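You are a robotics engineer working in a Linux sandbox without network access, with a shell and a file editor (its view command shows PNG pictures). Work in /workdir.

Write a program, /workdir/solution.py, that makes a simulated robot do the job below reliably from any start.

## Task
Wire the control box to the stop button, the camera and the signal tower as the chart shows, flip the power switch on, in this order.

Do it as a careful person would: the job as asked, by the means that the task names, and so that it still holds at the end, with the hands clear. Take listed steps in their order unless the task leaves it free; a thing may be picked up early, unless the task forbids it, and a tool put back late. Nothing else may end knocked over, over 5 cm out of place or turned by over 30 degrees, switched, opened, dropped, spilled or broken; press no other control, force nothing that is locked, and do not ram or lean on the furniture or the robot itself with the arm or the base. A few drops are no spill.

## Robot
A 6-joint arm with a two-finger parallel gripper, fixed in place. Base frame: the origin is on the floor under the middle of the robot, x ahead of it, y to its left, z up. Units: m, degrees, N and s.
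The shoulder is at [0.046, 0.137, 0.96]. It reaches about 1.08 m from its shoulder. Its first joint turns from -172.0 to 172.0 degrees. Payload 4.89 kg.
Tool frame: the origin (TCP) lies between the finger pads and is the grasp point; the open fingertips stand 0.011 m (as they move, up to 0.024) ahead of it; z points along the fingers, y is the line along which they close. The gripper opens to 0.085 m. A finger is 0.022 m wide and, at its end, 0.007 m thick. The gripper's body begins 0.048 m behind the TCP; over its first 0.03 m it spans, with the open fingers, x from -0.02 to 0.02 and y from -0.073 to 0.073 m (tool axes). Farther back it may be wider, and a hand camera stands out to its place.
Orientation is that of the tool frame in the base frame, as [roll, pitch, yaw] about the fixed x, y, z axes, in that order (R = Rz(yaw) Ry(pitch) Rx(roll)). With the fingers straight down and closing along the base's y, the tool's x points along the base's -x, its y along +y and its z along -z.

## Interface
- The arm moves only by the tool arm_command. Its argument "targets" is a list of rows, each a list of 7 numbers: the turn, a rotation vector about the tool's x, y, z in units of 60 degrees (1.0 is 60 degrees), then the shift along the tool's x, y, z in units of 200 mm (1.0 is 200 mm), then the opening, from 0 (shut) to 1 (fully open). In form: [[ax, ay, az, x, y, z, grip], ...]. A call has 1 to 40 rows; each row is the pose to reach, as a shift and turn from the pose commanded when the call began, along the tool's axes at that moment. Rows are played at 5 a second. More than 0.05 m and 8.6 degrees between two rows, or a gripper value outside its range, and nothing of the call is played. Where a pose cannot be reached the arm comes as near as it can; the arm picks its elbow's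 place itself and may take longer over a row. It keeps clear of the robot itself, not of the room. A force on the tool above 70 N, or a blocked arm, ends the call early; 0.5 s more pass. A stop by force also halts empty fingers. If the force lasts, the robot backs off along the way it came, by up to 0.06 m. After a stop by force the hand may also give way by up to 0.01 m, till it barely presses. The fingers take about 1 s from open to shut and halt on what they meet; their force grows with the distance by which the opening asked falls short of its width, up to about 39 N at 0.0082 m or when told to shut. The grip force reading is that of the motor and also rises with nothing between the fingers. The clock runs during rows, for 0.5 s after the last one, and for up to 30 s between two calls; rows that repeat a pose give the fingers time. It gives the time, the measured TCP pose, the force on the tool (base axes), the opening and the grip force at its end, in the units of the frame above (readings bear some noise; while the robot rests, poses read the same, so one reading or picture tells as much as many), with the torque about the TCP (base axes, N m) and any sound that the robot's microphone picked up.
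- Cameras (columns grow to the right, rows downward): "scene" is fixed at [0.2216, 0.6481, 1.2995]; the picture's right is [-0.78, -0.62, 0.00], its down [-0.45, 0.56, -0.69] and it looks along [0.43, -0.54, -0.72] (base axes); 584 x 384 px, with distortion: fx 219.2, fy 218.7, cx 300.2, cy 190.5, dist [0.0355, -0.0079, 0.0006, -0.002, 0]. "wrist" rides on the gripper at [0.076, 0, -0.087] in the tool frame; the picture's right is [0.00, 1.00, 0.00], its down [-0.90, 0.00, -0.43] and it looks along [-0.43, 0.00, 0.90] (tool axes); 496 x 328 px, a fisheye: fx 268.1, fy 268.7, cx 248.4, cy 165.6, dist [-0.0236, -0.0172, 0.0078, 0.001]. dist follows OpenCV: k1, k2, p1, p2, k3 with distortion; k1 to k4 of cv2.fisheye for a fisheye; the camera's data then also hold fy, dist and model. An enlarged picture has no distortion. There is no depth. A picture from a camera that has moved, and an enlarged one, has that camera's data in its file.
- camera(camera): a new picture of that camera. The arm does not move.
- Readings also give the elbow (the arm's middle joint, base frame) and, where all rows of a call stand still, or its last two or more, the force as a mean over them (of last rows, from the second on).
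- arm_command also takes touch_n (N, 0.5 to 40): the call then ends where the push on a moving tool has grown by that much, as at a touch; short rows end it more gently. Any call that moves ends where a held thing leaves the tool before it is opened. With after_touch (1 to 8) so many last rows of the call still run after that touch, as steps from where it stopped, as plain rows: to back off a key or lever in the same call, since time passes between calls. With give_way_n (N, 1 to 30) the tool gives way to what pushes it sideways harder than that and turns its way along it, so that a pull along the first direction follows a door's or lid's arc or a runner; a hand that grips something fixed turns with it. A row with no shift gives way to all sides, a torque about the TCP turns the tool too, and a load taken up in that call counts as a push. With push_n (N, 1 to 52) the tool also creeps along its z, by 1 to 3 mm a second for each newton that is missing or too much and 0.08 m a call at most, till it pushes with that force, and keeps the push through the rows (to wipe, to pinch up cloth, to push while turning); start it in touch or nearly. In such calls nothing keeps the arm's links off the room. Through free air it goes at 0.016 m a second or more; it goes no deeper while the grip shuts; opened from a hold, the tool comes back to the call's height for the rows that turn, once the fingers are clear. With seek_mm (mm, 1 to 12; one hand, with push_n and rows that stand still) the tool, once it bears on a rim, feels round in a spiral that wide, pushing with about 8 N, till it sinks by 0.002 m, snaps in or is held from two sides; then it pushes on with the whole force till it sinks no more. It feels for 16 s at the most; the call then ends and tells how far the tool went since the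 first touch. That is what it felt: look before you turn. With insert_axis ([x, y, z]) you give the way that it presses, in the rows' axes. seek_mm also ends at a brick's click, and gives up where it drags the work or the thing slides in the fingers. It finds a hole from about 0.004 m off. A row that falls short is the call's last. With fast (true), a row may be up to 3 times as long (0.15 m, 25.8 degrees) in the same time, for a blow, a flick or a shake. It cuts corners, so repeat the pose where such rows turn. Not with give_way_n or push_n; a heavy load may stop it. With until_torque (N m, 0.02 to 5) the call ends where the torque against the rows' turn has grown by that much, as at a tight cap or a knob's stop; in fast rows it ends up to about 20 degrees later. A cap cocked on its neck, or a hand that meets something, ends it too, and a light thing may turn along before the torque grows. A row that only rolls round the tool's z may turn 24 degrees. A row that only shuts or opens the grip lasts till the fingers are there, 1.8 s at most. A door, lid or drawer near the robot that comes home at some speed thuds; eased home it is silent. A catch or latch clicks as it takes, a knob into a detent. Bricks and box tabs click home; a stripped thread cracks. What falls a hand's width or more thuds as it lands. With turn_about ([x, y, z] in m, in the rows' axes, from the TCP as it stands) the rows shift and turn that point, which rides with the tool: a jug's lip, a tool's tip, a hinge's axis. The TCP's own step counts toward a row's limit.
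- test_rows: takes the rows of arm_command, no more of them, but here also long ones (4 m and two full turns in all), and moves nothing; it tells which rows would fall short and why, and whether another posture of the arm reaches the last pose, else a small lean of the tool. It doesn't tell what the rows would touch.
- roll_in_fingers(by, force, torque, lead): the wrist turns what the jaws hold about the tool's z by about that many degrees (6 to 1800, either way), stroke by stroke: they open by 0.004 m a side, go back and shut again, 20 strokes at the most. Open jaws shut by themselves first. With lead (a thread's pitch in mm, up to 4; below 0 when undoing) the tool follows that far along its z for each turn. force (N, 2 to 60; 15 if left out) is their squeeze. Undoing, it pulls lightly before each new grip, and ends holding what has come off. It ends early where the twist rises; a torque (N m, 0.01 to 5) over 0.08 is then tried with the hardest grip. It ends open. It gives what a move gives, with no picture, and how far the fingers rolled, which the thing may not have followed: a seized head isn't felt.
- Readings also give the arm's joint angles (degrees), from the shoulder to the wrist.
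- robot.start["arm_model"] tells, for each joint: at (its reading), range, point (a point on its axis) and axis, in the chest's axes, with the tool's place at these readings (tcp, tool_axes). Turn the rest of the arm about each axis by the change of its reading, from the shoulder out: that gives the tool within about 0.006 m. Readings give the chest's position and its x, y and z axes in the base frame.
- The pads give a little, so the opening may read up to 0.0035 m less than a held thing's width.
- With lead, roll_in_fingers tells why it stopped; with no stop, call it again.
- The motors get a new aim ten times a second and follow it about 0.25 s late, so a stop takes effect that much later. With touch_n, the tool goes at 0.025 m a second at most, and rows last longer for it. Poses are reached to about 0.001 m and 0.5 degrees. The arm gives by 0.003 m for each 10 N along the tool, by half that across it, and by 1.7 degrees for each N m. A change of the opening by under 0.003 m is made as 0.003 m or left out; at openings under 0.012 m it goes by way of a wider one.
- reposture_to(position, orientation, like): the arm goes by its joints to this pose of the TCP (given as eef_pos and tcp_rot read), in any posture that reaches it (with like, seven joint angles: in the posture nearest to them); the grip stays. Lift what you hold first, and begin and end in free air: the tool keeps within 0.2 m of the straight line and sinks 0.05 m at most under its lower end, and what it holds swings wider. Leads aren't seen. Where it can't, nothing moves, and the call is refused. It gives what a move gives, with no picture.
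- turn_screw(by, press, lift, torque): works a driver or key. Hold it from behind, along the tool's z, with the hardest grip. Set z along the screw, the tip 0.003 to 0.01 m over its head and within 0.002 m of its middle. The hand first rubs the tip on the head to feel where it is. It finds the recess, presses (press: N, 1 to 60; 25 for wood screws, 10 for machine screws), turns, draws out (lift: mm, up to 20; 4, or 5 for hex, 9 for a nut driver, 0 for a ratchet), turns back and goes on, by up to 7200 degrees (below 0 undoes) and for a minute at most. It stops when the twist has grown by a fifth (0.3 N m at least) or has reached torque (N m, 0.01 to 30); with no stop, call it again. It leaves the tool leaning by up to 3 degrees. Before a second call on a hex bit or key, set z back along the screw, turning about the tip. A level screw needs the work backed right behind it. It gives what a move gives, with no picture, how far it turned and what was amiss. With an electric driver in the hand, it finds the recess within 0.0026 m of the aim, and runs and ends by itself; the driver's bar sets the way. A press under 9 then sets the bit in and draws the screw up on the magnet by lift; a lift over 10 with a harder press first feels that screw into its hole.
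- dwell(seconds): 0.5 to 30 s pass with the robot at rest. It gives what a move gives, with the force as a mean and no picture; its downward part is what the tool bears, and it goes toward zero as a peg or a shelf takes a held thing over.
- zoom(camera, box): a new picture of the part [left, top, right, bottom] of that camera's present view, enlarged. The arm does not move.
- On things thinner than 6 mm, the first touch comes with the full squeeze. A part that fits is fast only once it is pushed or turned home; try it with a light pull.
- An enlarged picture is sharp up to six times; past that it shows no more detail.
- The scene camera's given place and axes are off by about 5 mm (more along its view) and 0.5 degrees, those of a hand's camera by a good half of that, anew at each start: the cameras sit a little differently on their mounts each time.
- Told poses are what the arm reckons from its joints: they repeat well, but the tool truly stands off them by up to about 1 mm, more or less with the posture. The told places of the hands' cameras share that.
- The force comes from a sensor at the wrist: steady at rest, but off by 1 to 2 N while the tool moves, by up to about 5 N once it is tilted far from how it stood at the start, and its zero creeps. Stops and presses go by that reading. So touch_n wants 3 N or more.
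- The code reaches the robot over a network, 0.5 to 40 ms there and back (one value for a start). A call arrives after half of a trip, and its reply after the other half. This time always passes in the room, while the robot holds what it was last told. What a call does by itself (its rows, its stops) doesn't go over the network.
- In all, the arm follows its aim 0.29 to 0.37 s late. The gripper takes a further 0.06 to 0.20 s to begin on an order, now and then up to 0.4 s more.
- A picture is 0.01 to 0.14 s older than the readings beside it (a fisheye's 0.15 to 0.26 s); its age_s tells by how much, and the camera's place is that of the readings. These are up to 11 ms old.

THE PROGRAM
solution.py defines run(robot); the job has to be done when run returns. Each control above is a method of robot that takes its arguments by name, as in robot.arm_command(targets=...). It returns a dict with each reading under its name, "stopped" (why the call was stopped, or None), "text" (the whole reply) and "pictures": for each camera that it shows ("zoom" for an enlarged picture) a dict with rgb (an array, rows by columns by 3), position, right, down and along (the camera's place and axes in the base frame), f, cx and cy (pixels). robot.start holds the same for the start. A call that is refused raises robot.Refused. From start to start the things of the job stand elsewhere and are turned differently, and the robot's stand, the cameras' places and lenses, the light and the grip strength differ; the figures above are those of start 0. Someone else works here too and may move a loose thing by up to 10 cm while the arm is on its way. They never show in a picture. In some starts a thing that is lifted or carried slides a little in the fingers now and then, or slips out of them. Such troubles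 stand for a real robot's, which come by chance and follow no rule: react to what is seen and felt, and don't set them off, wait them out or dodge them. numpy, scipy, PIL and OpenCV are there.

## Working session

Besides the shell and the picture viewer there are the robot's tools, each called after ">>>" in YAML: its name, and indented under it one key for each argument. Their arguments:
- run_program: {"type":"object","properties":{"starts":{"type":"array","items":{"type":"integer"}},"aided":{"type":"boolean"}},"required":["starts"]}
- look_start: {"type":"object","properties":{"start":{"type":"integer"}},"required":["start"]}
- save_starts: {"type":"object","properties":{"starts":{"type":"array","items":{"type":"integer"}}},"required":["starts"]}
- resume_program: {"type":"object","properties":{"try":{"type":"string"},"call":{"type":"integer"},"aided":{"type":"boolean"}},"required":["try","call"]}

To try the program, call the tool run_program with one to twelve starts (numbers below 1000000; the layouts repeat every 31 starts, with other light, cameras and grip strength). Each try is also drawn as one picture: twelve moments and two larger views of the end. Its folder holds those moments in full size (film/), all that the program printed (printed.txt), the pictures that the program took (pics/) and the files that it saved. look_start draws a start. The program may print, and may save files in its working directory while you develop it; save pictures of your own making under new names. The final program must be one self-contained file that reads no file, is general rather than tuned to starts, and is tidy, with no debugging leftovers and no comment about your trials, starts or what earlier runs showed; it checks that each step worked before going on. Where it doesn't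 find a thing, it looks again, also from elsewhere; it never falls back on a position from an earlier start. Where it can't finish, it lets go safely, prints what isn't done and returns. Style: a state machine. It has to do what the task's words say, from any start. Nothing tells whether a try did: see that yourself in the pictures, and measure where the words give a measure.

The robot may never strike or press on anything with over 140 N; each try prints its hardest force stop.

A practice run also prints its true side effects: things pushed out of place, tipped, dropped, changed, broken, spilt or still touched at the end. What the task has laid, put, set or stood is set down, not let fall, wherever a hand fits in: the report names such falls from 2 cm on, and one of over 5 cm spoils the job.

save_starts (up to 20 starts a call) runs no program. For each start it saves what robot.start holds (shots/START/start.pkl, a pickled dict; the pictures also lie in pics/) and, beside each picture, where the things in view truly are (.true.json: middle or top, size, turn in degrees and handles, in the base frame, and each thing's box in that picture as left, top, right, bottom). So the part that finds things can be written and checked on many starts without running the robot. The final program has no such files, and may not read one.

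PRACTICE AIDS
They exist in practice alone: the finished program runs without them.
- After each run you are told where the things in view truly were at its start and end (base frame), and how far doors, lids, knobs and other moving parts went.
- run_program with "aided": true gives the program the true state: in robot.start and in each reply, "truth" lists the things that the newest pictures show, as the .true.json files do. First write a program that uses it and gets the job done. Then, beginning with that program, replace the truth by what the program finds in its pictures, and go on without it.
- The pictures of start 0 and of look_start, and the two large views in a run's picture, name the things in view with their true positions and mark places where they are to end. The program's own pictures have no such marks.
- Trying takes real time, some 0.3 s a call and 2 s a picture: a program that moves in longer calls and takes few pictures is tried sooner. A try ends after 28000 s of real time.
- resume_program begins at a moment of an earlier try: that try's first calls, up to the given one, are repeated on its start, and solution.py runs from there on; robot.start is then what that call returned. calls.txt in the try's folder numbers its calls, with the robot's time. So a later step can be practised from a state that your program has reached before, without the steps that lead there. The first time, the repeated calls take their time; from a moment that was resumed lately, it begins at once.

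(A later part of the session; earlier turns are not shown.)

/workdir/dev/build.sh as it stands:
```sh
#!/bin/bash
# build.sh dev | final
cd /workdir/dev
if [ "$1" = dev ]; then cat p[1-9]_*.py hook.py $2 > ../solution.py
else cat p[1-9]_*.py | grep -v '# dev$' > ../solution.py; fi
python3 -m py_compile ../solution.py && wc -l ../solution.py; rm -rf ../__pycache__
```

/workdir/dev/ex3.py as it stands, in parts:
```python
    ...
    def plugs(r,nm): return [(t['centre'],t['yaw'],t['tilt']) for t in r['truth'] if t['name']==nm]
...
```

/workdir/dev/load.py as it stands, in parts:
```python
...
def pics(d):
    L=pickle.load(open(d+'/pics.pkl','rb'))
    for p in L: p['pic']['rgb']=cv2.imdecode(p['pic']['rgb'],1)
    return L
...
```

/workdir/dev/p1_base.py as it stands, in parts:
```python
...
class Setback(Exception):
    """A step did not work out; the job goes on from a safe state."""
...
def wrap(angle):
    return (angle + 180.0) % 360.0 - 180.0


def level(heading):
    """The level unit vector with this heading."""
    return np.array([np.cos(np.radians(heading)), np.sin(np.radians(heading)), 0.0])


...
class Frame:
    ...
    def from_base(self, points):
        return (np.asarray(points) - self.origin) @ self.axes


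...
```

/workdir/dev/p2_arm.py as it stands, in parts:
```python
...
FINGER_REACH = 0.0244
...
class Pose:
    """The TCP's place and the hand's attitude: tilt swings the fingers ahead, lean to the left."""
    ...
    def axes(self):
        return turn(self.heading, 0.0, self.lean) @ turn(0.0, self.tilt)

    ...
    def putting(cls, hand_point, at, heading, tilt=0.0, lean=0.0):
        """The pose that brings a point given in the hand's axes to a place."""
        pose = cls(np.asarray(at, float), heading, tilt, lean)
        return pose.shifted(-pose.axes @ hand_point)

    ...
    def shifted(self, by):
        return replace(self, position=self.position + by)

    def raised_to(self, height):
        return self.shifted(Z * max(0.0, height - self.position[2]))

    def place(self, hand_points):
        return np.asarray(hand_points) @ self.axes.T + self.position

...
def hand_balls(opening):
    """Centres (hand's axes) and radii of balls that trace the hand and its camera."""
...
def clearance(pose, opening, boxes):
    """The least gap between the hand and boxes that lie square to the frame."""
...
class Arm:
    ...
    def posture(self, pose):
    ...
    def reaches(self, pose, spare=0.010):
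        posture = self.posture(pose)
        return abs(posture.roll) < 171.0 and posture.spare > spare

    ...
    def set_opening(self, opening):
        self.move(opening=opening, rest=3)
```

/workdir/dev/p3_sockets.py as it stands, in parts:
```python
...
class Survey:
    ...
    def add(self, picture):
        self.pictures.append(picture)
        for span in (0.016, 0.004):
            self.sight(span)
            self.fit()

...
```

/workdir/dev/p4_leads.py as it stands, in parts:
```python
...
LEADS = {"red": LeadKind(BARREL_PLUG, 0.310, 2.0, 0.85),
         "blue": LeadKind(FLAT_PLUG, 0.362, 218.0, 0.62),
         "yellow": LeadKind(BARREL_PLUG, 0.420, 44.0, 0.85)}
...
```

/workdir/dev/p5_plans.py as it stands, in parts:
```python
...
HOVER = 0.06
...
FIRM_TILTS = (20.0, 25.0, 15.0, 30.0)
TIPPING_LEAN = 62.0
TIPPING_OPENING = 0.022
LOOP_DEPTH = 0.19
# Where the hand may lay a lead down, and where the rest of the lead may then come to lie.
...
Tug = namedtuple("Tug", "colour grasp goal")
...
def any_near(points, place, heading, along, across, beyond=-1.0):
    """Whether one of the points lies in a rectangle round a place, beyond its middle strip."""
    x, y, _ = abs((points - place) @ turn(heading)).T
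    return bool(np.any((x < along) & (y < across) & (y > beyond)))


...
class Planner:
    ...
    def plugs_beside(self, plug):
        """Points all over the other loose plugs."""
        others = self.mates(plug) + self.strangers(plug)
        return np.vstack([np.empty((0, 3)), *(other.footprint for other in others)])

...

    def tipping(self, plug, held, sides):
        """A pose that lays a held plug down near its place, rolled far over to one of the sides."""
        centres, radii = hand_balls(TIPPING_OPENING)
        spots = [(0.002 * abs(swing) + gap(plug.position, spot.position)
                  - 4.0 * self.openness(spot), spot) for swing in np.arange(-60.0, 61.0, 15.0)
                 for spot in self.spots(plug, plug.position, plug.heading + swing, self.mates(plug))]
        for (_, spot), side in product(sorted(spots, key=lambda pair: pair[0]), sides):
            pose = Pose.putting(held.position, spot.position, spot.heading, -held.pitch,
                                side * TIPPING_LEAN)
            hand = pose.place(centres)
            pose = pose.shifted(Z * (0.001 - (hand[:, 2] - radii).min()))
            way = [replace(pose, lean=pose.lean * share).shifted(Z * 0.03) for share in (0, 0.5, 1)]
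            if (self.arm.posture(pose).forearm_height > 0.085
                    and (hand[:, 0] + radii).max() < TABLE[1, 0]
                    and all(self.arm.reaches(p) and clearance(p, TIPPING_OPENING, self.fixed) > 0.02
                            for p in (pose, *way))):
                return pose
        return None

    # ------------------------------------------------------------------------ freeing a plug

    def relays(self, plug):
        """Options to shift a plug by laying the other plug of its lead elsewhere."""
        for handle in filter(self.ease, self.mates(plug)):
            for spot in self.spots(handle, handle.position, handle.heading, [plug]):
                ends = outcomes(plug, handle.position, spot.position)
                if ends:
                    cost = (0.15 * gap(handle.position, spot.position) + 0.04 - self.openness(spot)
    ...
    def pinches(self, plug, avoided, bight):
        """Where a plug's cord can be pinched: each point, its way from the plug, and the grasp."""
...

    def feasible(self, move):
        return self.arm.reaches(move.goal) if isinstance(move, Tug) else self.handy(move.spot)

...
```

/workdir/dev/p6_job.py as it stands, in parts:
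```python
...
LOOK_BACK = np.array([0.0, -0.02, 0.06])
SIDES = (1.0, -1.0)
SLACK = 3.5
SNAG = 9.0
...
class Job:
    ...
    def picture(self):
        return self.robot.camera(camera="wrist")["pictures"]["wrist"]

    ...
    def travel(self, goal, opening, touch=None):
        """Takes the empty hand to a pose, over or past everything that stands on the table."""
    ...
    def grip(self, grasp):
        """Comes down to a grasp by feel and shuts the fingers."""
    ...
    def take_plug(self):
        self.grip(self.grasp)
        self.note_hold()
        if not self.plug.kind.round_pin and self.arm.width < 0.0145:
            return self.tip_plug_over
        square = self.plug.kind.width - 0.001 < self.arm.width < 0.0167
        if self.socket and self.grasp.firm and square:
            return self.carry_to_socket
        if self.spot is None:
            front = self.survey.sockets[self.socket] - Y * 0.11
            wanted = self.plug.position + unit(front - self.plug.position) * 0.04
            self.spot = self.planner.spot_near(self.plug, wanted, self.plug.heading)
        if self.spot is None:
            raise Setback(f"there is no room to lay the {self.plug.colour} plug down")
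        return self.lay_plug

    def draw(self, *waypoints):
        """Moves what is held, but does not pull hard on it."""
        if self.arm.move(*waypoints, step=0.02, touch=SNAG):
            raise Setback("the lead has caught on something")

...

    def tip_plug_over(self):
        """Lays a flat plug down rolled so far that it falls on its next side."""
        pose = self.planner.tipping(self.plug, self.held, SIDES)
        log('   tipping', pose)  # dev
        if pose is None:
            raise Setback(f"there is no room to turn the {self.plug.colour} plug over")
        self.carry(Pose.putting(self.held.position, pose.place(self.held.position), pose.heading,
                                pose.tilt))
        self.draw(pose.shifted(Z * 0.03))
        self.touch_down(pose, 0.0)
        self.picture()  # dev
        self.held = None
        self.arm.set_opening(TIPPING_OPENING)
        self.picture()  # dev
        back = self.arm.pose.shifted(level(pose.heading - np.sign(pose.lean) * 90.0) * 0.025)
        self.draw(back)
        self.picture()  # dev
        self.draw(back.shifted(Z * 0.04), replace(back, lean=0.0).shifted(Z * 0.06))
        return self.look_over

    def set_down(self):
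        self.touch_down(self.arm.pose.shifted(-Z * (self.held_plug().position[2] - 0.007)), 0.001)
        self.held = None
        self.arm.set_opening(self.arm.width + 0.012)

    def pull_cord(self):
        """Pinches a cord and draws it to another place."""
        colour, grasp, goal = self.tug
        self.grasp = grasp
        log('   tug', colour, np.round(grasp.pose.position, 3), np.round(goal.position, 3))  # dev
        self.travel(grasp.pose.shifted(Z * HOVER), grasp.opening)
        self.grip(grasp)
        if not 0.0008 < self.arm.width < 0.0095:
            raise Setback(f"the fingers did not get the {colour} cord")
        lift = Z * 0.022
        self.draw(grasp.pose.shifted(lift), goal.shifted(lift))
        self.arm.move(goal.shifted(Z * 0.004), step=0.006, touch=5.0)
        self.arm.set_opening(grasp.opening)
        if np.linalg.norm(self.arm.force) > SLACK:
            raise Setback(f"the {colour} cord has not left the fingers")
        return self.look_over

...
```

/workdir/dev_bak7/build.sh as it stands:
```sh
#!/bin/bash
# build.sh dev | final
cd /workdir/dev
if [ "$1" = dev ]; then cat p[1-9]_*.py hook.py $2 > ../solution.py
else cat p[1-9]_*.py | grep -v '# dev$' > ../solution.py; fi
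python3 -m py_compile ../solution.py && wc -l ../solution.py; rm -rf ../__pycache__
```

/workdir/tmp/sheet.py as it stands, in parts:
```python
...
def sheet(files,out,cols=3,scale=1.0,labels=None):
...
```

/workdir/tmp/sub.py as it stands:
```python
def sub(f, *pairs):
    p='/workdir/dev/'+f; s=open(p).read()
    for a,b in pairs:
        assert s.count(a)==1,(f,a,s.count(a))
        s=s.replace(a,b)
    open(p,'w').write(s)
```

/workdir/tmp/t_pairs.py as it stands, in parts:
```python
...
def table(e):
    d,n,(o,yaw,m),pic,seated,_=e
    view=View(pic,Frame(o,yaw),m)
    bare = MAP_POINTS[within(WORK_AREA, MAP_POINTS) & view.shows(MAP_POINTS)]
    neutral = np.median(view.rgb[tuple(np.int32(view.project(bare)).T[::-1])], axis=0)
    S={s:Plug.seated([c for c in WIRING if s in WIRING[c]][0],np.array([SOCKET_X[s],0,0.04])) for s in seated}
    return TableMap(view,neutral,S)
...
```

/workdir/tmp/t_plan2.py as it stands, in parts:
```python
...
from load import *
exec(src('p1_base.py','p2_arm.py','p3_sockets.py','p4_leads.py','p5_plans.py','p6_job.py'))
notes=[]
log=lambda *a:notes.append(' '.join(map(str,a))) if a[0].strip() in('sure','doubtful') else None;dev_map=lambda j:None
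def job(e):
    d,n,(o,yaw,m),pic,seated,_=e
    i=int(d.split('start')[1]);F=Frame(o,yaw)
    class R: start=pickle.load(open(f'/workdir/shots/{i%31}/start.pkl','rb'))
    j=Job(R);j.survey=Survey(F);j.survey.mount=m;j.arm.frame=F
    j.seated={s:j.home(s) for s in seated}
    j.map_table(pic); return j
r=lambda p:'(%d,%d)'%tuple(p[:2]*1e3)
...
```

>>> resume_program:
  try: "023_start29"
  call: 225
  aided: true

```text
start 29: the program ran to its end; ended at 950 s after 140 calls; force stops 0; side effects: none; picture: runs/024_start29/film.png
truly, at the start (base frame, m): red lead middle [0.429, 0.615, 0.743]; red plug middle [0.253, 0.595, 0.748], turned 96.0 degrees; red plug middle [0.606, 0.634, 0.748], turned -84.0 degrees; blue lead middle [0.492, 0.649, 0.743]; blue plug middle [0.287, 0.643, 0.746], turned 92.0 degrees; blue plug middle [0.696, 0.654, 0.746], turned -88.0 degrees; yellow lead middle [0.633, 0.503, 0.743]; yellow plug middle [0.4, 0.515, 0.747], turned 86.0 degrees; yellow plug middle [0.865, 0.484, 0.747], turned -94.0 degrees; power switch middle [0.495, 0.733, 0.816], turned to -10.0 degrees (shut -10.0, open 10.0)
truly, at the end (base frame, m): red lead middle [0.297, 0.587, 0.764]; red plug middle [0.23, 0.68, 0.78], turned 0.0 degrees; red plug middle [0.355, 0.68, 0.78], turned 1.0 degrees; blue lead middle [0.619, 0.478, 0.749]; blue plug middle [0.424, 0.504, 0.748], turned 19.0 degrees; blue plug middle [0.779, 0.569, 0.748], turned -36.0 degrees; yellow lead middle [0.622, 0.471, 0.747]; yellow plug middle [0.394, 0.497, 0.747], turned -101.0 degrees; yellow plug middle [0.852, 0.459, 0.748], turned 86.0 degrees; power switch middle [0.495, 0.733, 0.816], turned to -10.0 degrees (shut -10.0, open 10.0); wiring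 chart middle [0.577, 0.923, 0.873], turned 5.0 degrees
truly, parts that move: power switch turns from -10 (shut) to 10 (open) degrees: -10 at the start, -10 to -10 on the way, -10 at the end
Not done: the blue lead is not in CAM; the blue lead is not in NET; the yellow lead is not in LAMP; the yellow lead is not in IN; the power is not on
```

```bash
cd /workdir && grep -E '^   (map|tug|sure|doubtful|relay|BLUE|tipping|fit)|SETBACK|STATE (tip|push|lay)' runs/024_start29/log.txt | cut -c1-250; ls runs/024_start29/pics | head -40
```

```text
   map ['OUT', 'STOP'] {'red': [], 'blue': [(-65, -197, -170), (344, -159, 9)], 'yellow': [(-79, -247, -160), (356, -241, -19)]}
   BLUE [(array([-0.068, -0.197,  0.008]), -162.0, 90, [0.74, 0.756]), (array([ 0.341, -0.159,  0.008]), -73.0, 90, [0.74, 0.756])]
   fit blue 0.81 [ -65.1 -199.1    6.7] -172.8 moved [-0.7  1.2  0.2] TRUE-est [-2.3 -2.6  0.9] dh=100.8 tilt=90 pitch=4.4
STATE tip_plug_over
   tipping Pose(position=array([-0.04764946, -0.18908191,  0.03066257]), heading=142.18338736407804, tilt=15.896552700407552, lean=62.0)
   map ['OUT', 'STOP'] {'red': [], 'blue': [(-71, -215, 160), (314, -163, 29)], 'yellow': [(-101, -277, -170), (350, -261, -19)]}
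   BLUE [(array([-0.077, -0.213,  0.008]), -68.0, 90, [0.74, 0.756]), (array([ 0.313, -0.162,  0.008]), -168.0, 90, [0.74, 0.756])]
   fit yellow 0.96 [ 343.1 -257.4    8. ] -25.5 moved [-8.1  2.   0.6] TRUE-est [ 0.7 -1.3 -0.1] dh=-179.6 tilt=90 pitch=1.5
STATE lay_plug
   map ['OUT', 'STOP'] {'red': [], 'blue': [(-71, -215, 160), (314, -163, 29)], 'yellow': [(-69, -271, -170), (396, -225, 0)]}
   BLUE [(array([-0.077, -0.213,  0.008]), -109.0, 90, [0.74, 0.756]), (array([ 0.313, -0.162,  0.008]), -105.0, 90, [0.74, 0.756])]
   fit yellow 0.98 [ -67.4 -271.6    7.7] -167.5 moved [-2.6  0.   0.3] TRUE-est [-1.5 -1.1  0.2] dh=179.5 tilt=90 pitch=1.5
STATE lay_plug
   map ['OUT', 'STOP'] {'red': [], 'blue': [(-71, -215, 160), (314, -163, 29)], 'yellow': [(-125, -245, 170), (342, -223, 9)]}
   BLUE [(array([-0.077, -0.213,  0.008]), -53.0, 90, [0.74, 0.756]), (array([ 0.313, -0.162,  0.008]), -103.0, 90, [0.74, 0.756])]
   fit blue 0.8 [ -73.4 -213.8    6.8] 163.7 moved [ 2.1 -1.6  0.3] TRUE-est [-1.2  0.1  0.7] dh=-126.8 tilt=90 pitch=6.1
STATE tip_plug_over
   tipping Pose(position=array([-0.05783101, -0.20170201,  0.03022899]), heading=148.731805891627, tilt=13.862565574689476, lean=62.0)
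   map ['OUT', 'STOP'] {'red': [], 'blue': [(-81, -229, 170), (308, -167, 29)], 'yellow': [(-123, -247, 180), (344, -225, 9)]}
   BLUE [(array([-0.084, -0.228,  0.008]), -54.0, 90, [0.74, 0.756]), (array([ 0.306, -0.166,  0.008]), -156.0, 90, [0.74, 0.756])]
   sure 1 light_grasp [-0.025 -0.24 ] [-0.021 -0.22 ]
   relay blue [ 0.308 -0.168  0.006] [ 0.368 -0.153  0.006]
   fit blue 0.8 [ 303.5 -167.     6.3] 33.2 moved [-3.4  3.1 -0.2] TRUE-est [-2.4 -0.6  1.4] dh=-99.2 tilt=90 pitch=3.4
STATE tip_plug_over
   tipping Pose(position=array([ 0.30852718, -0.18562135,  0.03080144]), heading=33.18590490186896, tilt=16.536650827951686, lean=62.0)
   map ['OUT', 'STOP'] {'red': [], 'blue': [(-75, -233, 170), (294, -139, 50)], 'yellow': [(-115, -253, -170), (356, -241, 0)]}
   BLUE [(array([-0.08 , -0.232,  0.008]), 46.0, 90, [0.74, 0.756]), (array([ 0.291, -0.139,  0.008]), -39.0, 90, [0.74, 0.756])]
   fit yellow 0.97 [-111.8 -251.5    7.8] -177.2 moved [-4.6 -1.7  0.4] TRUE-est [-0.7 -0.8  0.2] dh=-179.8 tilt=90 pitch=-0.1
   sure 1 light_grasp [-0.039 -0.241] [-0.036 -0.226]
   relay blue [ 0.294 -0.14   0.006] [ 0.339 -0.155  0.006]
   fit blue 0.79 [ 289.5 -142.1    6.4] 55.5 moved [-4.5  2.1 -0.1] TRUE-est [-1.7  0.5  1.3] dh=-4.5 tilt=90 pitch=3.8
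STATE tip_plug_over
   tipping Pose(position=array([ 0.29675082, -0.16021428,  0.03073758]), heading=40.46071638185655, tilt=16.24295640297407, lean=62.0)
   map ['OUT', 'STOP'] {'red': [], 'blue': [(-79, -231, 170), (284, -129, 59)], 'yellow': [(-111, -249, -170), (360, -237, 0)]}
   BLUE [(array([-0.081, -0.232,  0.008]), 149.0, 90, [0.74, 0.756]), (array([ 0.282, -0.127,  0.008]), -34.0, 90, [0.74, 0.756])]
   fit blue 0.82 [ -77.2 -232.3    6.7] 172.8 moved [-2.8 -0.2  0.2] TRUE-est [-1.1  0.1  1.1] dh=66.1 tilt=90 pitch=2.2
STATE lay_plug
266_wrist.json
266_wrist.png
268_wrist.json
268_wrist.png
271_zoom.json
271_zoom.png
282_wrist.json
282_wrist.png
284_wrist.json
284_wrist.png
286_wrist.json
286_wrist.png
290_wrist.json
290_wrist.png
294_zoom.json
294_zoom.png
308_wrist.json
308_wrist.png
311_zoom.json
311_zoom.png
325_wrist.json
325_wrist.png
328_zoom.json
328_zoom.png
338_wrist.json
338_wrist.png
340_wrist.json
340_wrist.png
342_wrist.json
342_wrist.png
347_wrist.json
347_wrist.png
350_zoom.json
350_zoom.png
360_wrist.json
360_wrist.png
362_wrist.json
362_wrist.png
364_wrist.json
364_wrist.png
```

```bash
cd /workdir && awk '/STATE tip_plug_over/{c++} c==1' runs/024_start29/log.txt | head -24 | cut -c1-200; cat tmp/sheet.py dev/load.py
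```

```text
STATE tip_plug_over
   tipping Pose(position=array([-0.04764946, -0.18908191,  0.03066257]), heading=142.18338736407804, tilt=15.896552700407552, lean=62.0)
#12 t=631.2 rows=11 p=[0.4355, 0.4909, 0.8129] r=[-179.9, 16.1, -37.5] F=[1.3, -0.9, 0.5] w=0.0127 j7=-109.2 el=101.8   
#13 t=633.6 rows=9 p=[0.4471, 0.5058, 0.8014] r=[117.0, 7.3, -51.9] F=[2.6, -5.8, 2.3] w=0.0127 j7=-96.1 el=29.5   
#14 t=635.0 rows=2 p=[0.4471, 0.5056, 0.7826] r=[117.0, 7.3, -51.9] F=[2.5, -5.6, 2.0] w=0.0127 j7=-96.2 el=30.1   
#15 t=637.0 rows=7 p=[0.447, 0.5058, 0.7707] r=[117.1, 7.3, -51.9] F=[2.7, -5.7, 2.1] w=0.0127 j7=-96.2 el=30.2   
#16 camera
#17 t=638.7 rows=4 p=[0.447, 0.5058, 0.7707] r=[117.1, 7.3, -51.9] F=[2.51, -5.7, 2.3] w=0.0217 j7=-96.2 el=30.2   
#18 camera
#19 t=640.3 rows=2 p=[0.4616, 0.5259, 0.7706] r=[117.1, 7.3, -51.9] F=[2.7, -6.0, 2.2] w=0.0217 j7=-96.0 el=10.3   
#20 camera
#21 t=644.4 rows=12 p=[0.4625, 0.5255, 0.8308] r=[-180.0, 15.9, -37.5] F=[0.3, -1.6, 0.3] w=0.0217 j7=-107.9 el=92.9   
STATE look_over
#22 t=654.3 rows=12 p=[0.5145, 0.5821, 1.0263] r=[-179.9, -5.2, -90.0] F=[0.52, -0.9, -0.14] w=0.0217 j7=-47.1 el=57.6   
#23 t=656.6 rows=4 p=[0.5145, 0.5817, 1.0259] r=[-179.9, -5.5, -90.0] F=[0.7, -0.4, 0.09] w=0.0851 j7=-47.0 el=57.4   
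#24 camera
   plug? blue [ 0.314 -0.164] 30.0 1.35 [12, 1]
   plug? blue [-0.072 -0.216] 160.0 1.25 [12, 1]
   plug? yellow [-0.102 -0.278] 190.0 1.34 [12, 1]
   plug? yellow [ 0.35  -0.262] 340.0 1.33 [12, 1]
   map ['OUT', 'STOP'] {'red': [], 'blue': [(-71, -215, 160), (314, -163, 29)], 'yellow': [(-101, -277, -170), (350, -261, -19)]}
   BLUE [(array([-0.077, -0.213,  0.008]), -68.0, 90, [0.74, 0.756]), (array([ 0.313, -0.162,  0.008]), -168.0, 90, [0.74, 0.756])]
STATE choose
STATE plan_grasp
import sys,cv2,numpy as np
def sheet(files,out,cols=3,scale=1.0,labels=None):
    ims=[]
    for i,f in enumerate(files):
        im=cv2.imread(f) if isinstance(f,str) else f
        im=cv2.resize(im,None,fx=scale,fy=scale,interpolation=cv2.INTER_AREA if scale<1 else cv2.INTER_CUBIC)
        if labels: cv2.putText(im,str(labels[i]),(4,18),0,0.6,(0,255,255),2)
        ims.append(im)
    h=max(i.shape[0] for i in ims);w=max(i.shape[1] for i in ims)
    rows=(len(ims)+cols-1)//cols
    S=np.zeros((rows*h,cols*w,3),np.uint8)
    for i,im in enumerate(ims):
        r,c=divmod(i,cols);S[r*h:r*h+im.shape[0],c*w:c*w+im.shape[1]]=im
    cv2.imwrite(out,S)
import pickle,cv2,glob,os,numpy as np
def pics(d):
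    L=pickle.load(open(d+'/pics.pkl','rb'))
    for p in L: p['pic']['rgb']=cv2.imdecode(p['pic']['rgb'],1)
    return L
def src(*parts):
    return ''.join(open(f'/workdir/dev/{p}').read() for p in parts)
```

```bash
cd /workdir && python3 - <<'EOF'
import sys;sys.path[:0]=['/workdir/dev','/workdir/tmp']
from load import *
from sheet import sheet
P=[p for p in pics('runs/024_start29') if p['cam']=='wrist' and p['tcp'][2]<0.8]
sheet([np.ascontiguousarray(p['pic']['rgb'][20:260,110:390,::-1]) for p in P],'tmp/a.png',3,1.5,[p['n'] for p in P])
for p in P: print(p['n'],[(np.round(t['centre'],3).tolist(),t['foot_top_z'],t['tilt']) for t in p['truth'] if t['name']=='blue plug'])
EOF
```

```text
16 [([0.428, 0.499, 0.761], [0.751, 0.771], 88), ([0.807, 0.533, 0.748], [0.74, 0.756], 90)]
18 [([0.417, 0.482, 0.748], [0.74, 0.756], 90), ([0.807, 0.533, 0.748], [0.74, 0.756], 90)]
20 [([0.417, 0.482, 0.748], [0.74, 0.756], 90), ([0.807, 0.533, 0.748], [0.74, 0.756], 90)]
69 [([0.417, 0.482, 0.76], [0.749, 0.771], 87), ([0.801, 0.53, 0.748], [0.74, 0.756], 90)]
71 [([0.41, 0.467, 0.748], [0.74, 0.756], 90), ([0.8, 0.529, 0.748], [0.74, 0.756], 90)]
73 [([0.41, 0.467, 0.748], [0.74, 0.756], 90), ([0.8, 0.529, 0.748], [0.74, 0.756], 90)]
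90 [([0.414, 0.459, 0.75], [0.74, 0.761], 90), ([0.801, 0.529, 0.768], [0.758, 0.778], 88)]
92 [([0.414, 0.463, 0.748], [0.74, 0.756], 90), ([0.785, 0.556, 0.748], [0.74, 0.756], 90)]
94 [([0.414, 0.463, 0.748], [0.74, 0.756], 90), ([0.785, 0.556, 0.748], [0.74, 0.756], 90)]
116 [([0.414, 0.462, 0.749], [0.74, 0.757], 90), ([0.787, 0.554, 0.772], [0.762, 0.782], 88)]
118 [([0.413, 0.463, 0.748], [0.74, 0.756], 90), ([0.776, 0.568, 0.748], [0.74, 0.756], 90)]
120 [([0.413, 0.463, 0.748], [0.74, 0.756], 90), ([0.776, 0.568, 0.748], [0.74, 0.756], 90)]
```

View /workdir/tmp/a.png

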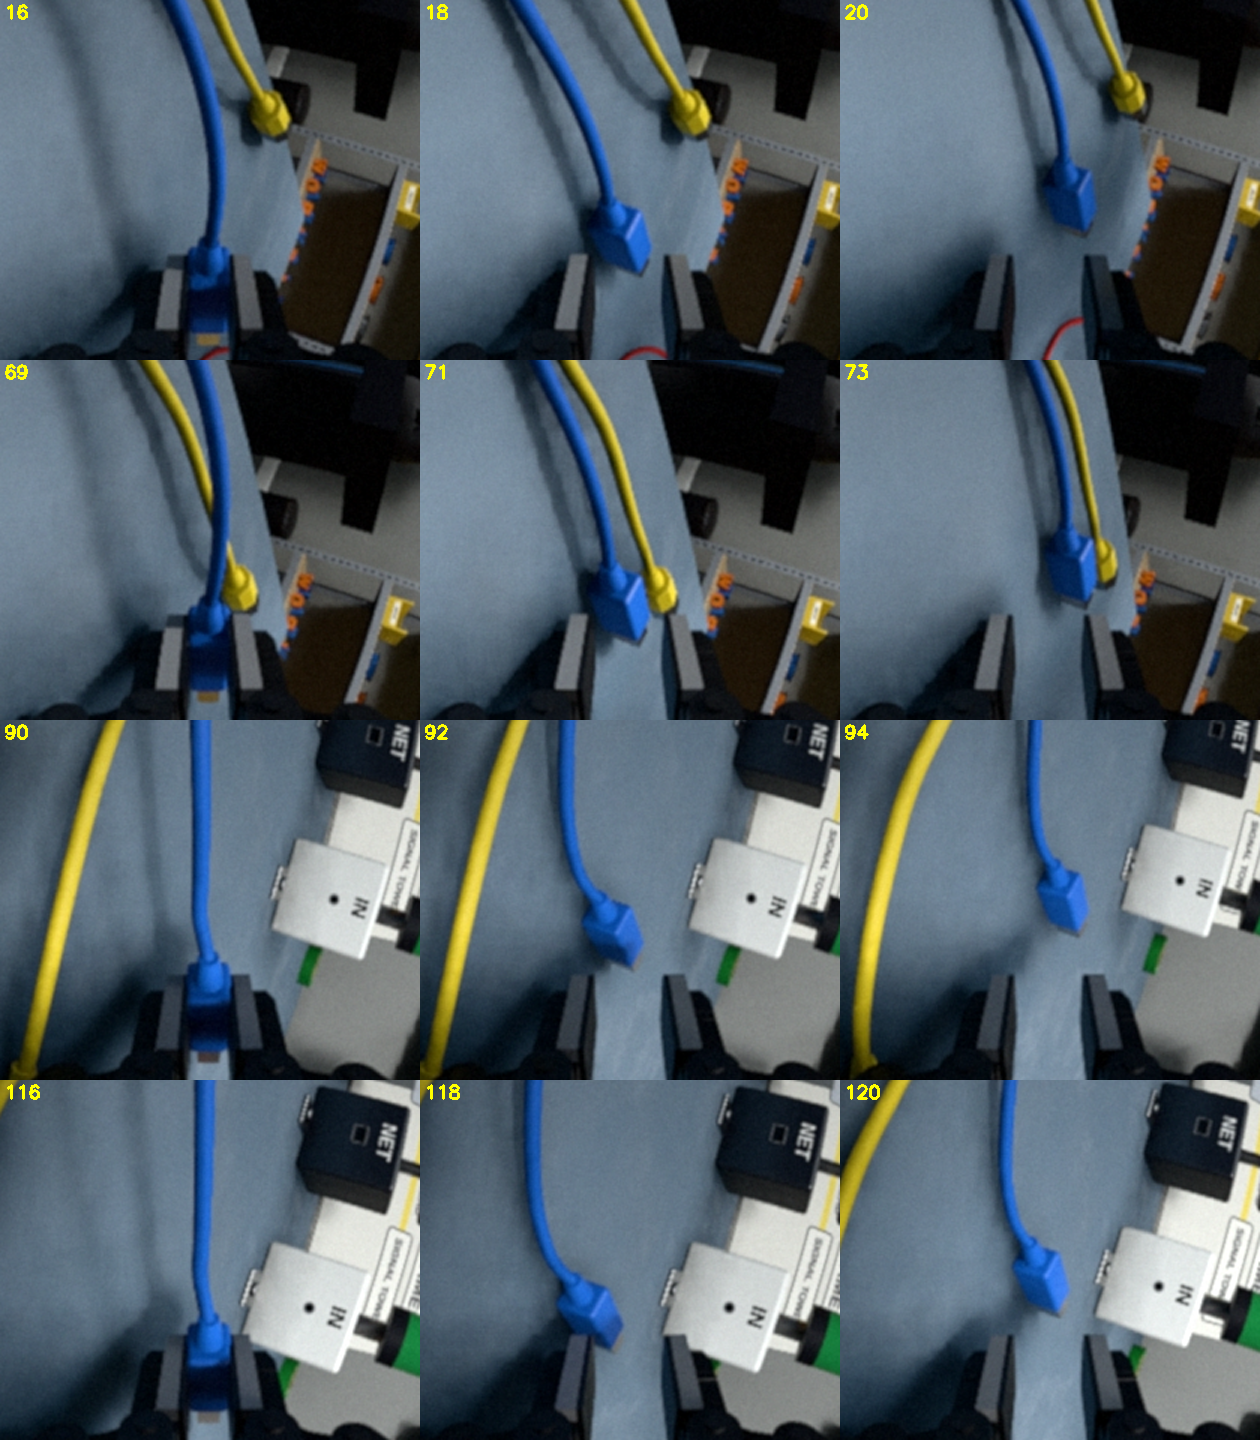

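```bash
cd /workdir && python3 - <<'EOF'
import re,sys
sys.path.insert(0,'tmp')
from sub import sub
p='dev/p5_plans.py';s=open(p).read()
a=s.index('    def tipping(');b=s.index('    # ------------------------------------------------------------------------ freeing a plug')
open(p,'w').write(s[:a]+s[b:])
p='dev/p6_job.py';s=open(p).read()
a=s.index('    def tip_plug_over(');b=s.index('    def set_down(')
open(p,'w').write(s[:a]+s[b:])
sub('p5_plans.py',
('''TIPPING_LEAN = 62.0
TIPPING_OPENING = 0.022
''','''ROLLING_LEAN = 70.0
'''),
('''    def feasible(self, move):
''','''    def roll(self, plug, side):
        """A tug that rolls a lead near its middle so far that its plugs fall on their next side."""
        middle, options = LEADS[plug.colour].cord_length / 2, []
        for point, stretch, grasp in self.pinches(plug, self.plugs_beside(plug), 0.0):
            sense = np.sign(level(grasp.pose.heading) @ level(plug.heading))
            shared = any_near(self.others[plug.colour], point, grasp.pose.heading, 0.022, 0.02)
            for swing, shift in product(np.arange(-60.0, 61.0, 15.0), (0.0, -0.03, 0.03, -0.06)):
                goal = Pose.putting(-Z * FINGER_REACH, point + [0.0, shift, 0.032],
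                                    grasp.pose.heading + swing, 0.0, side * sense * ROLLING_LEAN)
                cost = abs(stretch - middle) + abs(shift) + 0.002 * abs(swing) + 0.2 * shared
                options.append((cost, Tug(plug.colour, grasp, goal)))
        for _, tug in sorted(options, key=lambda option: option[0]):
            way = [replace(tug.goal, lean=tug.goal.lean * share) for share in (1.0, 0.5, 0.0)]
            if (self.arm.posture(tug.goal).forearm_height > 0.085
                    and all(self.arm.reaches(pose, 0.03) and clearance(pose, 0.016, self.fixed) > 0.02
                            for pose in way)):
                return tug
        return None

    def feasible(self, move):
'''))
sub('p6_job.py',
('''            return self.tip_plug_over
''','''            return self.roll_lead
'''),
('''        """Pinches a cord and draws it to another place."""
        colour, grasp, goal = self.tug
        self.grasp = grasp
        log('   tug', colour, np.round(grasp.pose.position, 3), np.round(goal.position, 3))  # dev
        self.travel(grasp.pose.shifted(Z * HOVER), grasp.opening)
        self.grip(grasp)
        if not 0.0008 < self.arm.width < 0.0095:
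            raise Setback(f"the fingers did not get the {colour} cord")
        lift = Z * 0.022
        self.draw(grasp.pose.shifted(lift), goal.shifted(lift))
''','''        """Pinches a cord and draws it to another place."""
        colour, grasp, goal = self.tug
        log('   tug', colour, np.round(grasp.pose.position, 3), np.round(goal.position, 3))  # dev
        self.pinch(colour, grasp)
        lift = Z * 0.022
        self.draw(grasp.pose.shifted(lift), goal.shifted(lift))
'''),
('''    def pull_cord(self):
''','''    def pinch(self, colour, grasp):
        self.grasp = grasp
        self.travel(grasp.pose.shifted(Z * HOVER), grasp.opening)
        self.grip(grasp)
        if not 0.0008 < self.arm.width < 0.0095:
            raise Setback(f"the fingers did not get the {colour} cord")

    def roll_lead(self):
        """Lets go of a flat plug that stands on its edge, and rolls its whole lead over."""
        self.held = None
        self.arm.set_opening(self.grasp.opening)
        tug = self.planner.roll(self.plug, SIDE)
        log('   roll', tug)  # dev
        if tug is None:
            raise Setback(f"there is no room to roll the {self.plug.colour} lead over")
        colour, grasp, goal = tug
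        self.pinch(colour, grasp)
        upright = Pose.putting(-Z * FINGER_REACH, goal.place(-Z * FINGER_REACH), goal.heading)
        self.draw(grasp.pose.raised_to(upright.position[2]), upright, goal)
        self.picture()  # dev
        self.arm.set_opening(0.016)
        self.picture()  # dev
        self.draw(upright)
        return self.look_over

    def pull_cord(self):
'''),
('SIDES = (1.0, -1.0)\n','SIDE = 1.0\n'))
EOF
cat > tmp/t_tip.py <<'EOF'
import sys;sys.path[:0]=['/workdir/dev','/workdir/tmp']
from t_plan2 import *
seen=set()
for e in pickle.load(open('/workdir/tmp/ov.pkl','rb')):
    d,n=e[:2]
    k=(int(d.split('start')[1])%31,len(e[4]))
    if f'{d}#{n}'!='023_start29#226' and (k in seen or len(e[4]) not in (0,2) or int(d[:3])<19): continue
    seen.add(k);j=job(e);o=[]
    for p in j.table.plugs['blue'][:1]:
        for side in(1,-1):
            t=time.time()
            q=j.planner.roll(p,side)
            if q: c,rad=hand_balls(0.016); low=(q.goal.place(c)[:,2]-rad).min()
            o.append(f"{r(p.position)}{int(p.heading)} s{side}:"+(f"at {r(q.grasp.pose.position)}h{int(q.grasp.pose.heading)} by{r(q.goal.place(-Z*FINGER_REACH)-q.grasp.pose.position)}{int(wrap(q.goal.heading-q.grasp.pose.heading))} low{low*1e3:.0f}" if q else 'NONE')+f' {time.time()-t:.1f}s')
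    print(d,n,*o,sep=' | ')
EOF
python3 tmp/t_tip.py | cut -c1-250
```

```text
019_start11 | 18 | (-189,-153)170 s1:at (-34,-157)h179 by(0,-30)60 low6 0.5s | (-189,-153)170 s-1:at (-34,-157)h179 by(0,0)0 low6 0.1s
019_start11 | 92 | (-61,-161)180 s1:at (93,-153)h-174 by(0,-60)45 low6 0.5s | (-61,-161)180 s-1:at (103,-152)h-179 by(0,0)0 low6 0.2s
019_start12 | 18 | (-183,-131)180 s1:at (19,-133)h150 by(0,-30)-60 low6 0.4s | (-183,-131)180 s-1:at (-28,-122)h-174 by(0,0)0 low6 0.1s
019_start12 | 130 | (-59,-137)170 s1:at (35,-141)h178 by(0,-60)60 low6 0.5s | (-59,-137)170 s-1:at (95,-140)h-178 by(0,0)0 low6 0.1s
019_start14 | 18 | (-147,-161)-170 s1:at (10,-113)h-165 by(0,-59)45 low6 0.5s | (-147,-161)-170 s-1:at (20,-111)h-171 by(0,0)0 low6 0.1s
019_start14 | 130 | (-97,-153)180 s1:at (46,-135)h-166 by(0,-60)45 low6 0.5s | (-97,-153)180 s-1:at (66,-132)h-175 by(0,0)0 low6 0.2s
019_start15 | 18 | (-141,-137)170 s1:at (145,-180)h-171 by(0,-30)45 low6 0.3s | (-141,-137)170 s-1:at (77,-169)h155 by(0,0)30 low6 0.1s
019_start15 | 195 | (-77,-143)170 s1:at (87,-144)h178 by(0,-60)60 low6 0.3s | (-77,-143)170 s-1:at (133,-160)h157 by(0,0)30 low6 0.1s
019_start19 | 18 | (-239,-119)-170 s1:at (-47,-105)h147 by(0,0)-60 low6 0.2s | (-239,-119)-170 s-1:at (-75,-97)h177 by(0,0)15 low6 0.1s
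019_start19 | 138 | (-63,-111)170 s1:at (213,-161)h-175 by(0,-60)45 low6 0.3s | (-63,-111)170 s-1:at (100,-126)h174 by(0,0)15 low6 0.1s
019_start24 | 18 | (-53,-49)180 s1:NONE 0.2s | (-53,-49)180 s-1:at (190,-44)h174 by(-3,0)-60 low6 0.1s
019_start24 | 77 | (-53,-49)180 s1:NONE 0.3s | (-53,-49)180 s-1:at (190,-45)h173 by(-3,0)-60 low6 0.2s
019_start25 | 18 | (-75,-169)-160 s1:at (114,-101)h169 by(0,-30)-60 low6 0.3s | (-75,-169)-160 s-1:at (114,-101)h169 by(0,0)-45 low6 0.2s
019_start25 | 119 | (-75,-169)-160 s1:at (115,-101)h172 by(0,-59)-60 low6 0.4s | (-75,-169)-160 s-1:at (105,-99)h170 by(0,0)-45 low6 0.2s
019_start29 | 18 | (-205,-51)180 s1:NONE 0.1s | (-205,-51)180 s-1:at (74,-56)h-168 by(0,-60)0 low6 0.1s
019_start29 | 161 | (-79,-125)160 s1:at (194,-173)h-140 by(0,-30)15 low6 0.1s | (-79,-125)160 s-1:at (194,-173)h-140 by(0,0)0 low6 0.1s
019_start3 | 18 | (-155,-123)170 s1:at (45,-151)h143 by(0,-30)-60 low6 0.3s | (-155,-123)170 s-1:at (0,-133)h179 by(0,0)15 low6 0.1s
019_start3 | 173 | (-59,-163)180 s1:at (209,-179)h-170 by(0,-30)45 low6 0.4s | (-59,-163)180 s-1:at (85,-154)h-170 by(0,0)0 low6 0.1s
019_start30 | 18 | (-101,-157)180 s1:at (100,-144)h155 by(0,-60)-60 low6 0.4s | (-101,-157)180 s-1:at (52,-136)h-170 by(0,0)0 low6 0.1s
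019_start30 | 125 | (-99,-157)180 s1:at (102,-145)h155 by(0,-60)-60 low6 0.4s | (-99,-157)180 s-1:at (54,-136)h-170 by(0,0)0 low6 0.1s
019_start5 | 18 | (-177,-27)160 s1:at (-18,-72)h165 by(0,-60)-60 low6 0.2s | (-177,-27)160 s-1:at (76,-124)h171 by(0,0)15 low6 0.1s
019_start5 | 188 | (-81,-97)130 s1:at (-1,-165)h145 by(0,-60)-15 low6 0.1s | (-81,-97)130 s-1:at (207,-204)h27 by(0,0)0 low6 0.1s
019_start9 | 18 | (-117,-47)160 s1:NONE 0.3s | (-117,-47)160 s-1:at (135,-146)h165 by(0,0)30 low6 0.1s
019_start9 | 200 | (-83,-59)150 s1:at (193,-149)h180 by(0,-30)60 low6 0.4s | (-83,-59)150 s-1:at (75,-101)h169 by(0,0)30 low6 0.2s
022_start44 | 18 | (-239,-195)180 s1:at (-46,-178)h156 by(0,0)-60 low6 0.2s | (-239,-195)180 s-1:at (-65,-174)h178 by(0,0)0 low6 0.1s
022_start44 | 93 | (-59,-189)180 s1:at (-3,-185)h-167 by(0,-30)45 low6 0.1s | (-59,-189)180 s-1:at (-3,-185)h-167 by(0,0)-15 low6 0.0s
023_start23 | 18 | (-207,-147)170 s1:at (-7,-175)h135 by(0,0)-30 low6 0.1s | (-207,-147)170 s-1:at (-52,-155)h176 by(0,0)15 low6 0.1s
023_start23 | 106 | (-43,-173)170 s1:at (195,-206)h167 by(0,-30)60 low6 0.2s | (-43,-173)170 s-1:at (185,-204)h163 by(0,0)15 low6 0.1s
023_start29 | 226 | (-65,-197)-170 s1:at (229,-175)h-176 by(0,-60)45 low6 0.1s | (-65,-197)-170 s-1:at (99,-185)h-175 by(0,0)0 low6 0.1s
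```

```bash
cd /workdir && cat > tmp/t1.py <<'EOF'
import sys;sys.path[:0]=['/workdir/dev','/workdir/tmp']
from t_plan2 import *
for e in pickle.load(open('/workdir/tmp/ov.pkl','rb')):
    if f'{e[0]}#{e[1]}'=='023_start29#226':
        j=job(e);a=j.arm
        print(a.frame.from_base(a.shoulder),a.wrist_link,a.wrist_to_tcp,a.wrist_offset,a.arm_length)
        for side in (1,-1):
            q=j.planner.roll(j.table.plugs['blue'][0],side);print(q.goal,q.goal.axes[:,2],a.posture(q.goal))
EOF
python3 tmp/t1.py; sed -n '/    def posture/,/def way/p' dev/p2_arm.py
```

```text
[-0.43441915 -0.69452466  0.21999295] 0.10000928999999996 0.24205533 0.13412685 0.8169423950973804
Pose(position=array([ 0.21186464, -0.2208543 ,  0.04234529]), heading=np.float64(-131.00000000000003), tilt=0.0, lean=np.float64(70.0)) [-0.70919502  0.61649383  0.34202014] Posture(swing=np.float64(42.87147913435962), roll=np.float64(162.46551178467186), spare=np.float64(0.13018453509407524), forearm_height=np.float64(0.09681941782639891))
Pose(position=array([ 0.10163711, -0.20858053,  0.04234529]), heading=np.float64(-175.24961422620973), tilt=0.0, lean=np.float64(-70.0)) [ 0.07782057 -0.93646472  0.34202014] Posture(swing=np.float64(12.43323619838985), roll=np.float64(-158.57566577198622), spare=np.float64(0.2969632991561898), forearm_height=np.float64(0.09080554398879503))
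    def posture(self, pose):
        ahead, _, up = (self.frame.axes @ pose.axes).T
        wrist = self.frame.to_base(pose.position) + up * self.wrist_to_tcp - self.shoulder
        radius = max(np.hypot(*wrist[:2]), 0.2)
        swing = heading_of(wrist) - np.degrees(np.arcsin(self.wrist_offset / radius))
        sideways = level(swing + 90.0)
        outward = unit(np.cross(sideways, up))
        forearm = wrist - self.wrist_link * outward - self.wrist_offset * sideways
        stretch = np.linalg.norm(forearm)
        roll = np.degrees(np.arctan2(np.cross(ahead, outward) @ up, ahead @ outward))
        return Posture(swing, roll, self.arm_length - stretch if stretch > 0.17 else 0.0,
                       self.frame.from_base(self.shoulder + forearm)[2])

    def reaches(self, pose, spare=0.010):
        posture = self.posture(pose)
        return abs(posture.roll) < 171.0 and posture.spare > spare

    def way(self, waypoints, step):
```

```bash
cd /workdir && python3 - <<'EOF'
import sys
sys.path.insert(0,'tmp')
from sub import sub
sub('p5_plans.py',("sense = np.sign(level(grasp.pose.heading) @ level(plug.heading))","sense = np.sign(level(grasp.pose.heading)[0])"))
EOF
python3 tmp/mk_resume.py 023_start29 OUT,STOP 'SIDE = 1.0' 'MOST_OVERVIEWS = 5' 'MOST_SETBACKS = 1' && dev/build.sh dev ex_resume.py
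```

```text
1912 ../solution.py
```

>>> resume_program:
  try: "023_start29"
  call: 225
  aided: true

```text
start 29: the program ran to its end; ended at 877 s after 124 calls; force stops 0; side effects: none; picture: runs/025_start29/film.png
truly, at the start (base frame, m): red lead middle [0.429, 0.615, 0.743]; red plug middle [0.253, 0.595, 0.748], turned 96.0 degrees; red plug middle [0.606, 0.634, 0.748], turned -84.0 degrees; blue lead middle [0.492, 0.649, 0.743]; blue plug middle [0.287, 0.643, 0.746], turned 92.0 degrees; blue plug middle [0.696, 0.654, 0.746], turned -88.0 degrees; yellow lead middle [0.633, 0.503, 0.743]; yellow plug middle [0.4, 0.515, 0.747], turned 86.0 degrees; yellow plug middle [0.865, 0.484, 0.747], turned -94.0 degrees; power switch middle [0.495, 0.733, 0.816], turned to -10.0 degrees (shut -10.0, open 10.0)
truly, at the end (base frame, m): red lead middle [0.297, 0.587, 0.764]; red plug middle [0.23, 0.68, 0.78], turned 0.0 degrees; red plug middle [0.355, 0.68, 0.78], turned 1.0 degrees; blue lead middle [0.587, 0.558, 0.752]; blue plug middle [0.455, 0.681, 0.78], turned 0.0 degrees; blue plug middle [0.782, 0.521, 0.746], turned -88.0 degrees; yellow lead middle [0.621, 0.499, 0.743]; yellow plug middle [0.402, 0.455, 0.748], turned 113.0 degrees; yellow plug middle [0.845, 0.455, 0.748], turned -113.0 degrees; power switch middle [0.495, 0.733, 0.816], turned to -10.0 degrees (shut -10.0, open 10.0); wiring chart middle [0.577, 0.923, 0.873], turned 5.0 degrees
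truly, parts that move: power switch turns from -10 (shut) to 10 (open) degrees: -10 at the start, -10 to -10 on the way, -10 at the end
Not done: the blue lead is not in NET; the yellow lead is not in LAMP; the yellow lead is not in IN; the power is not on
```

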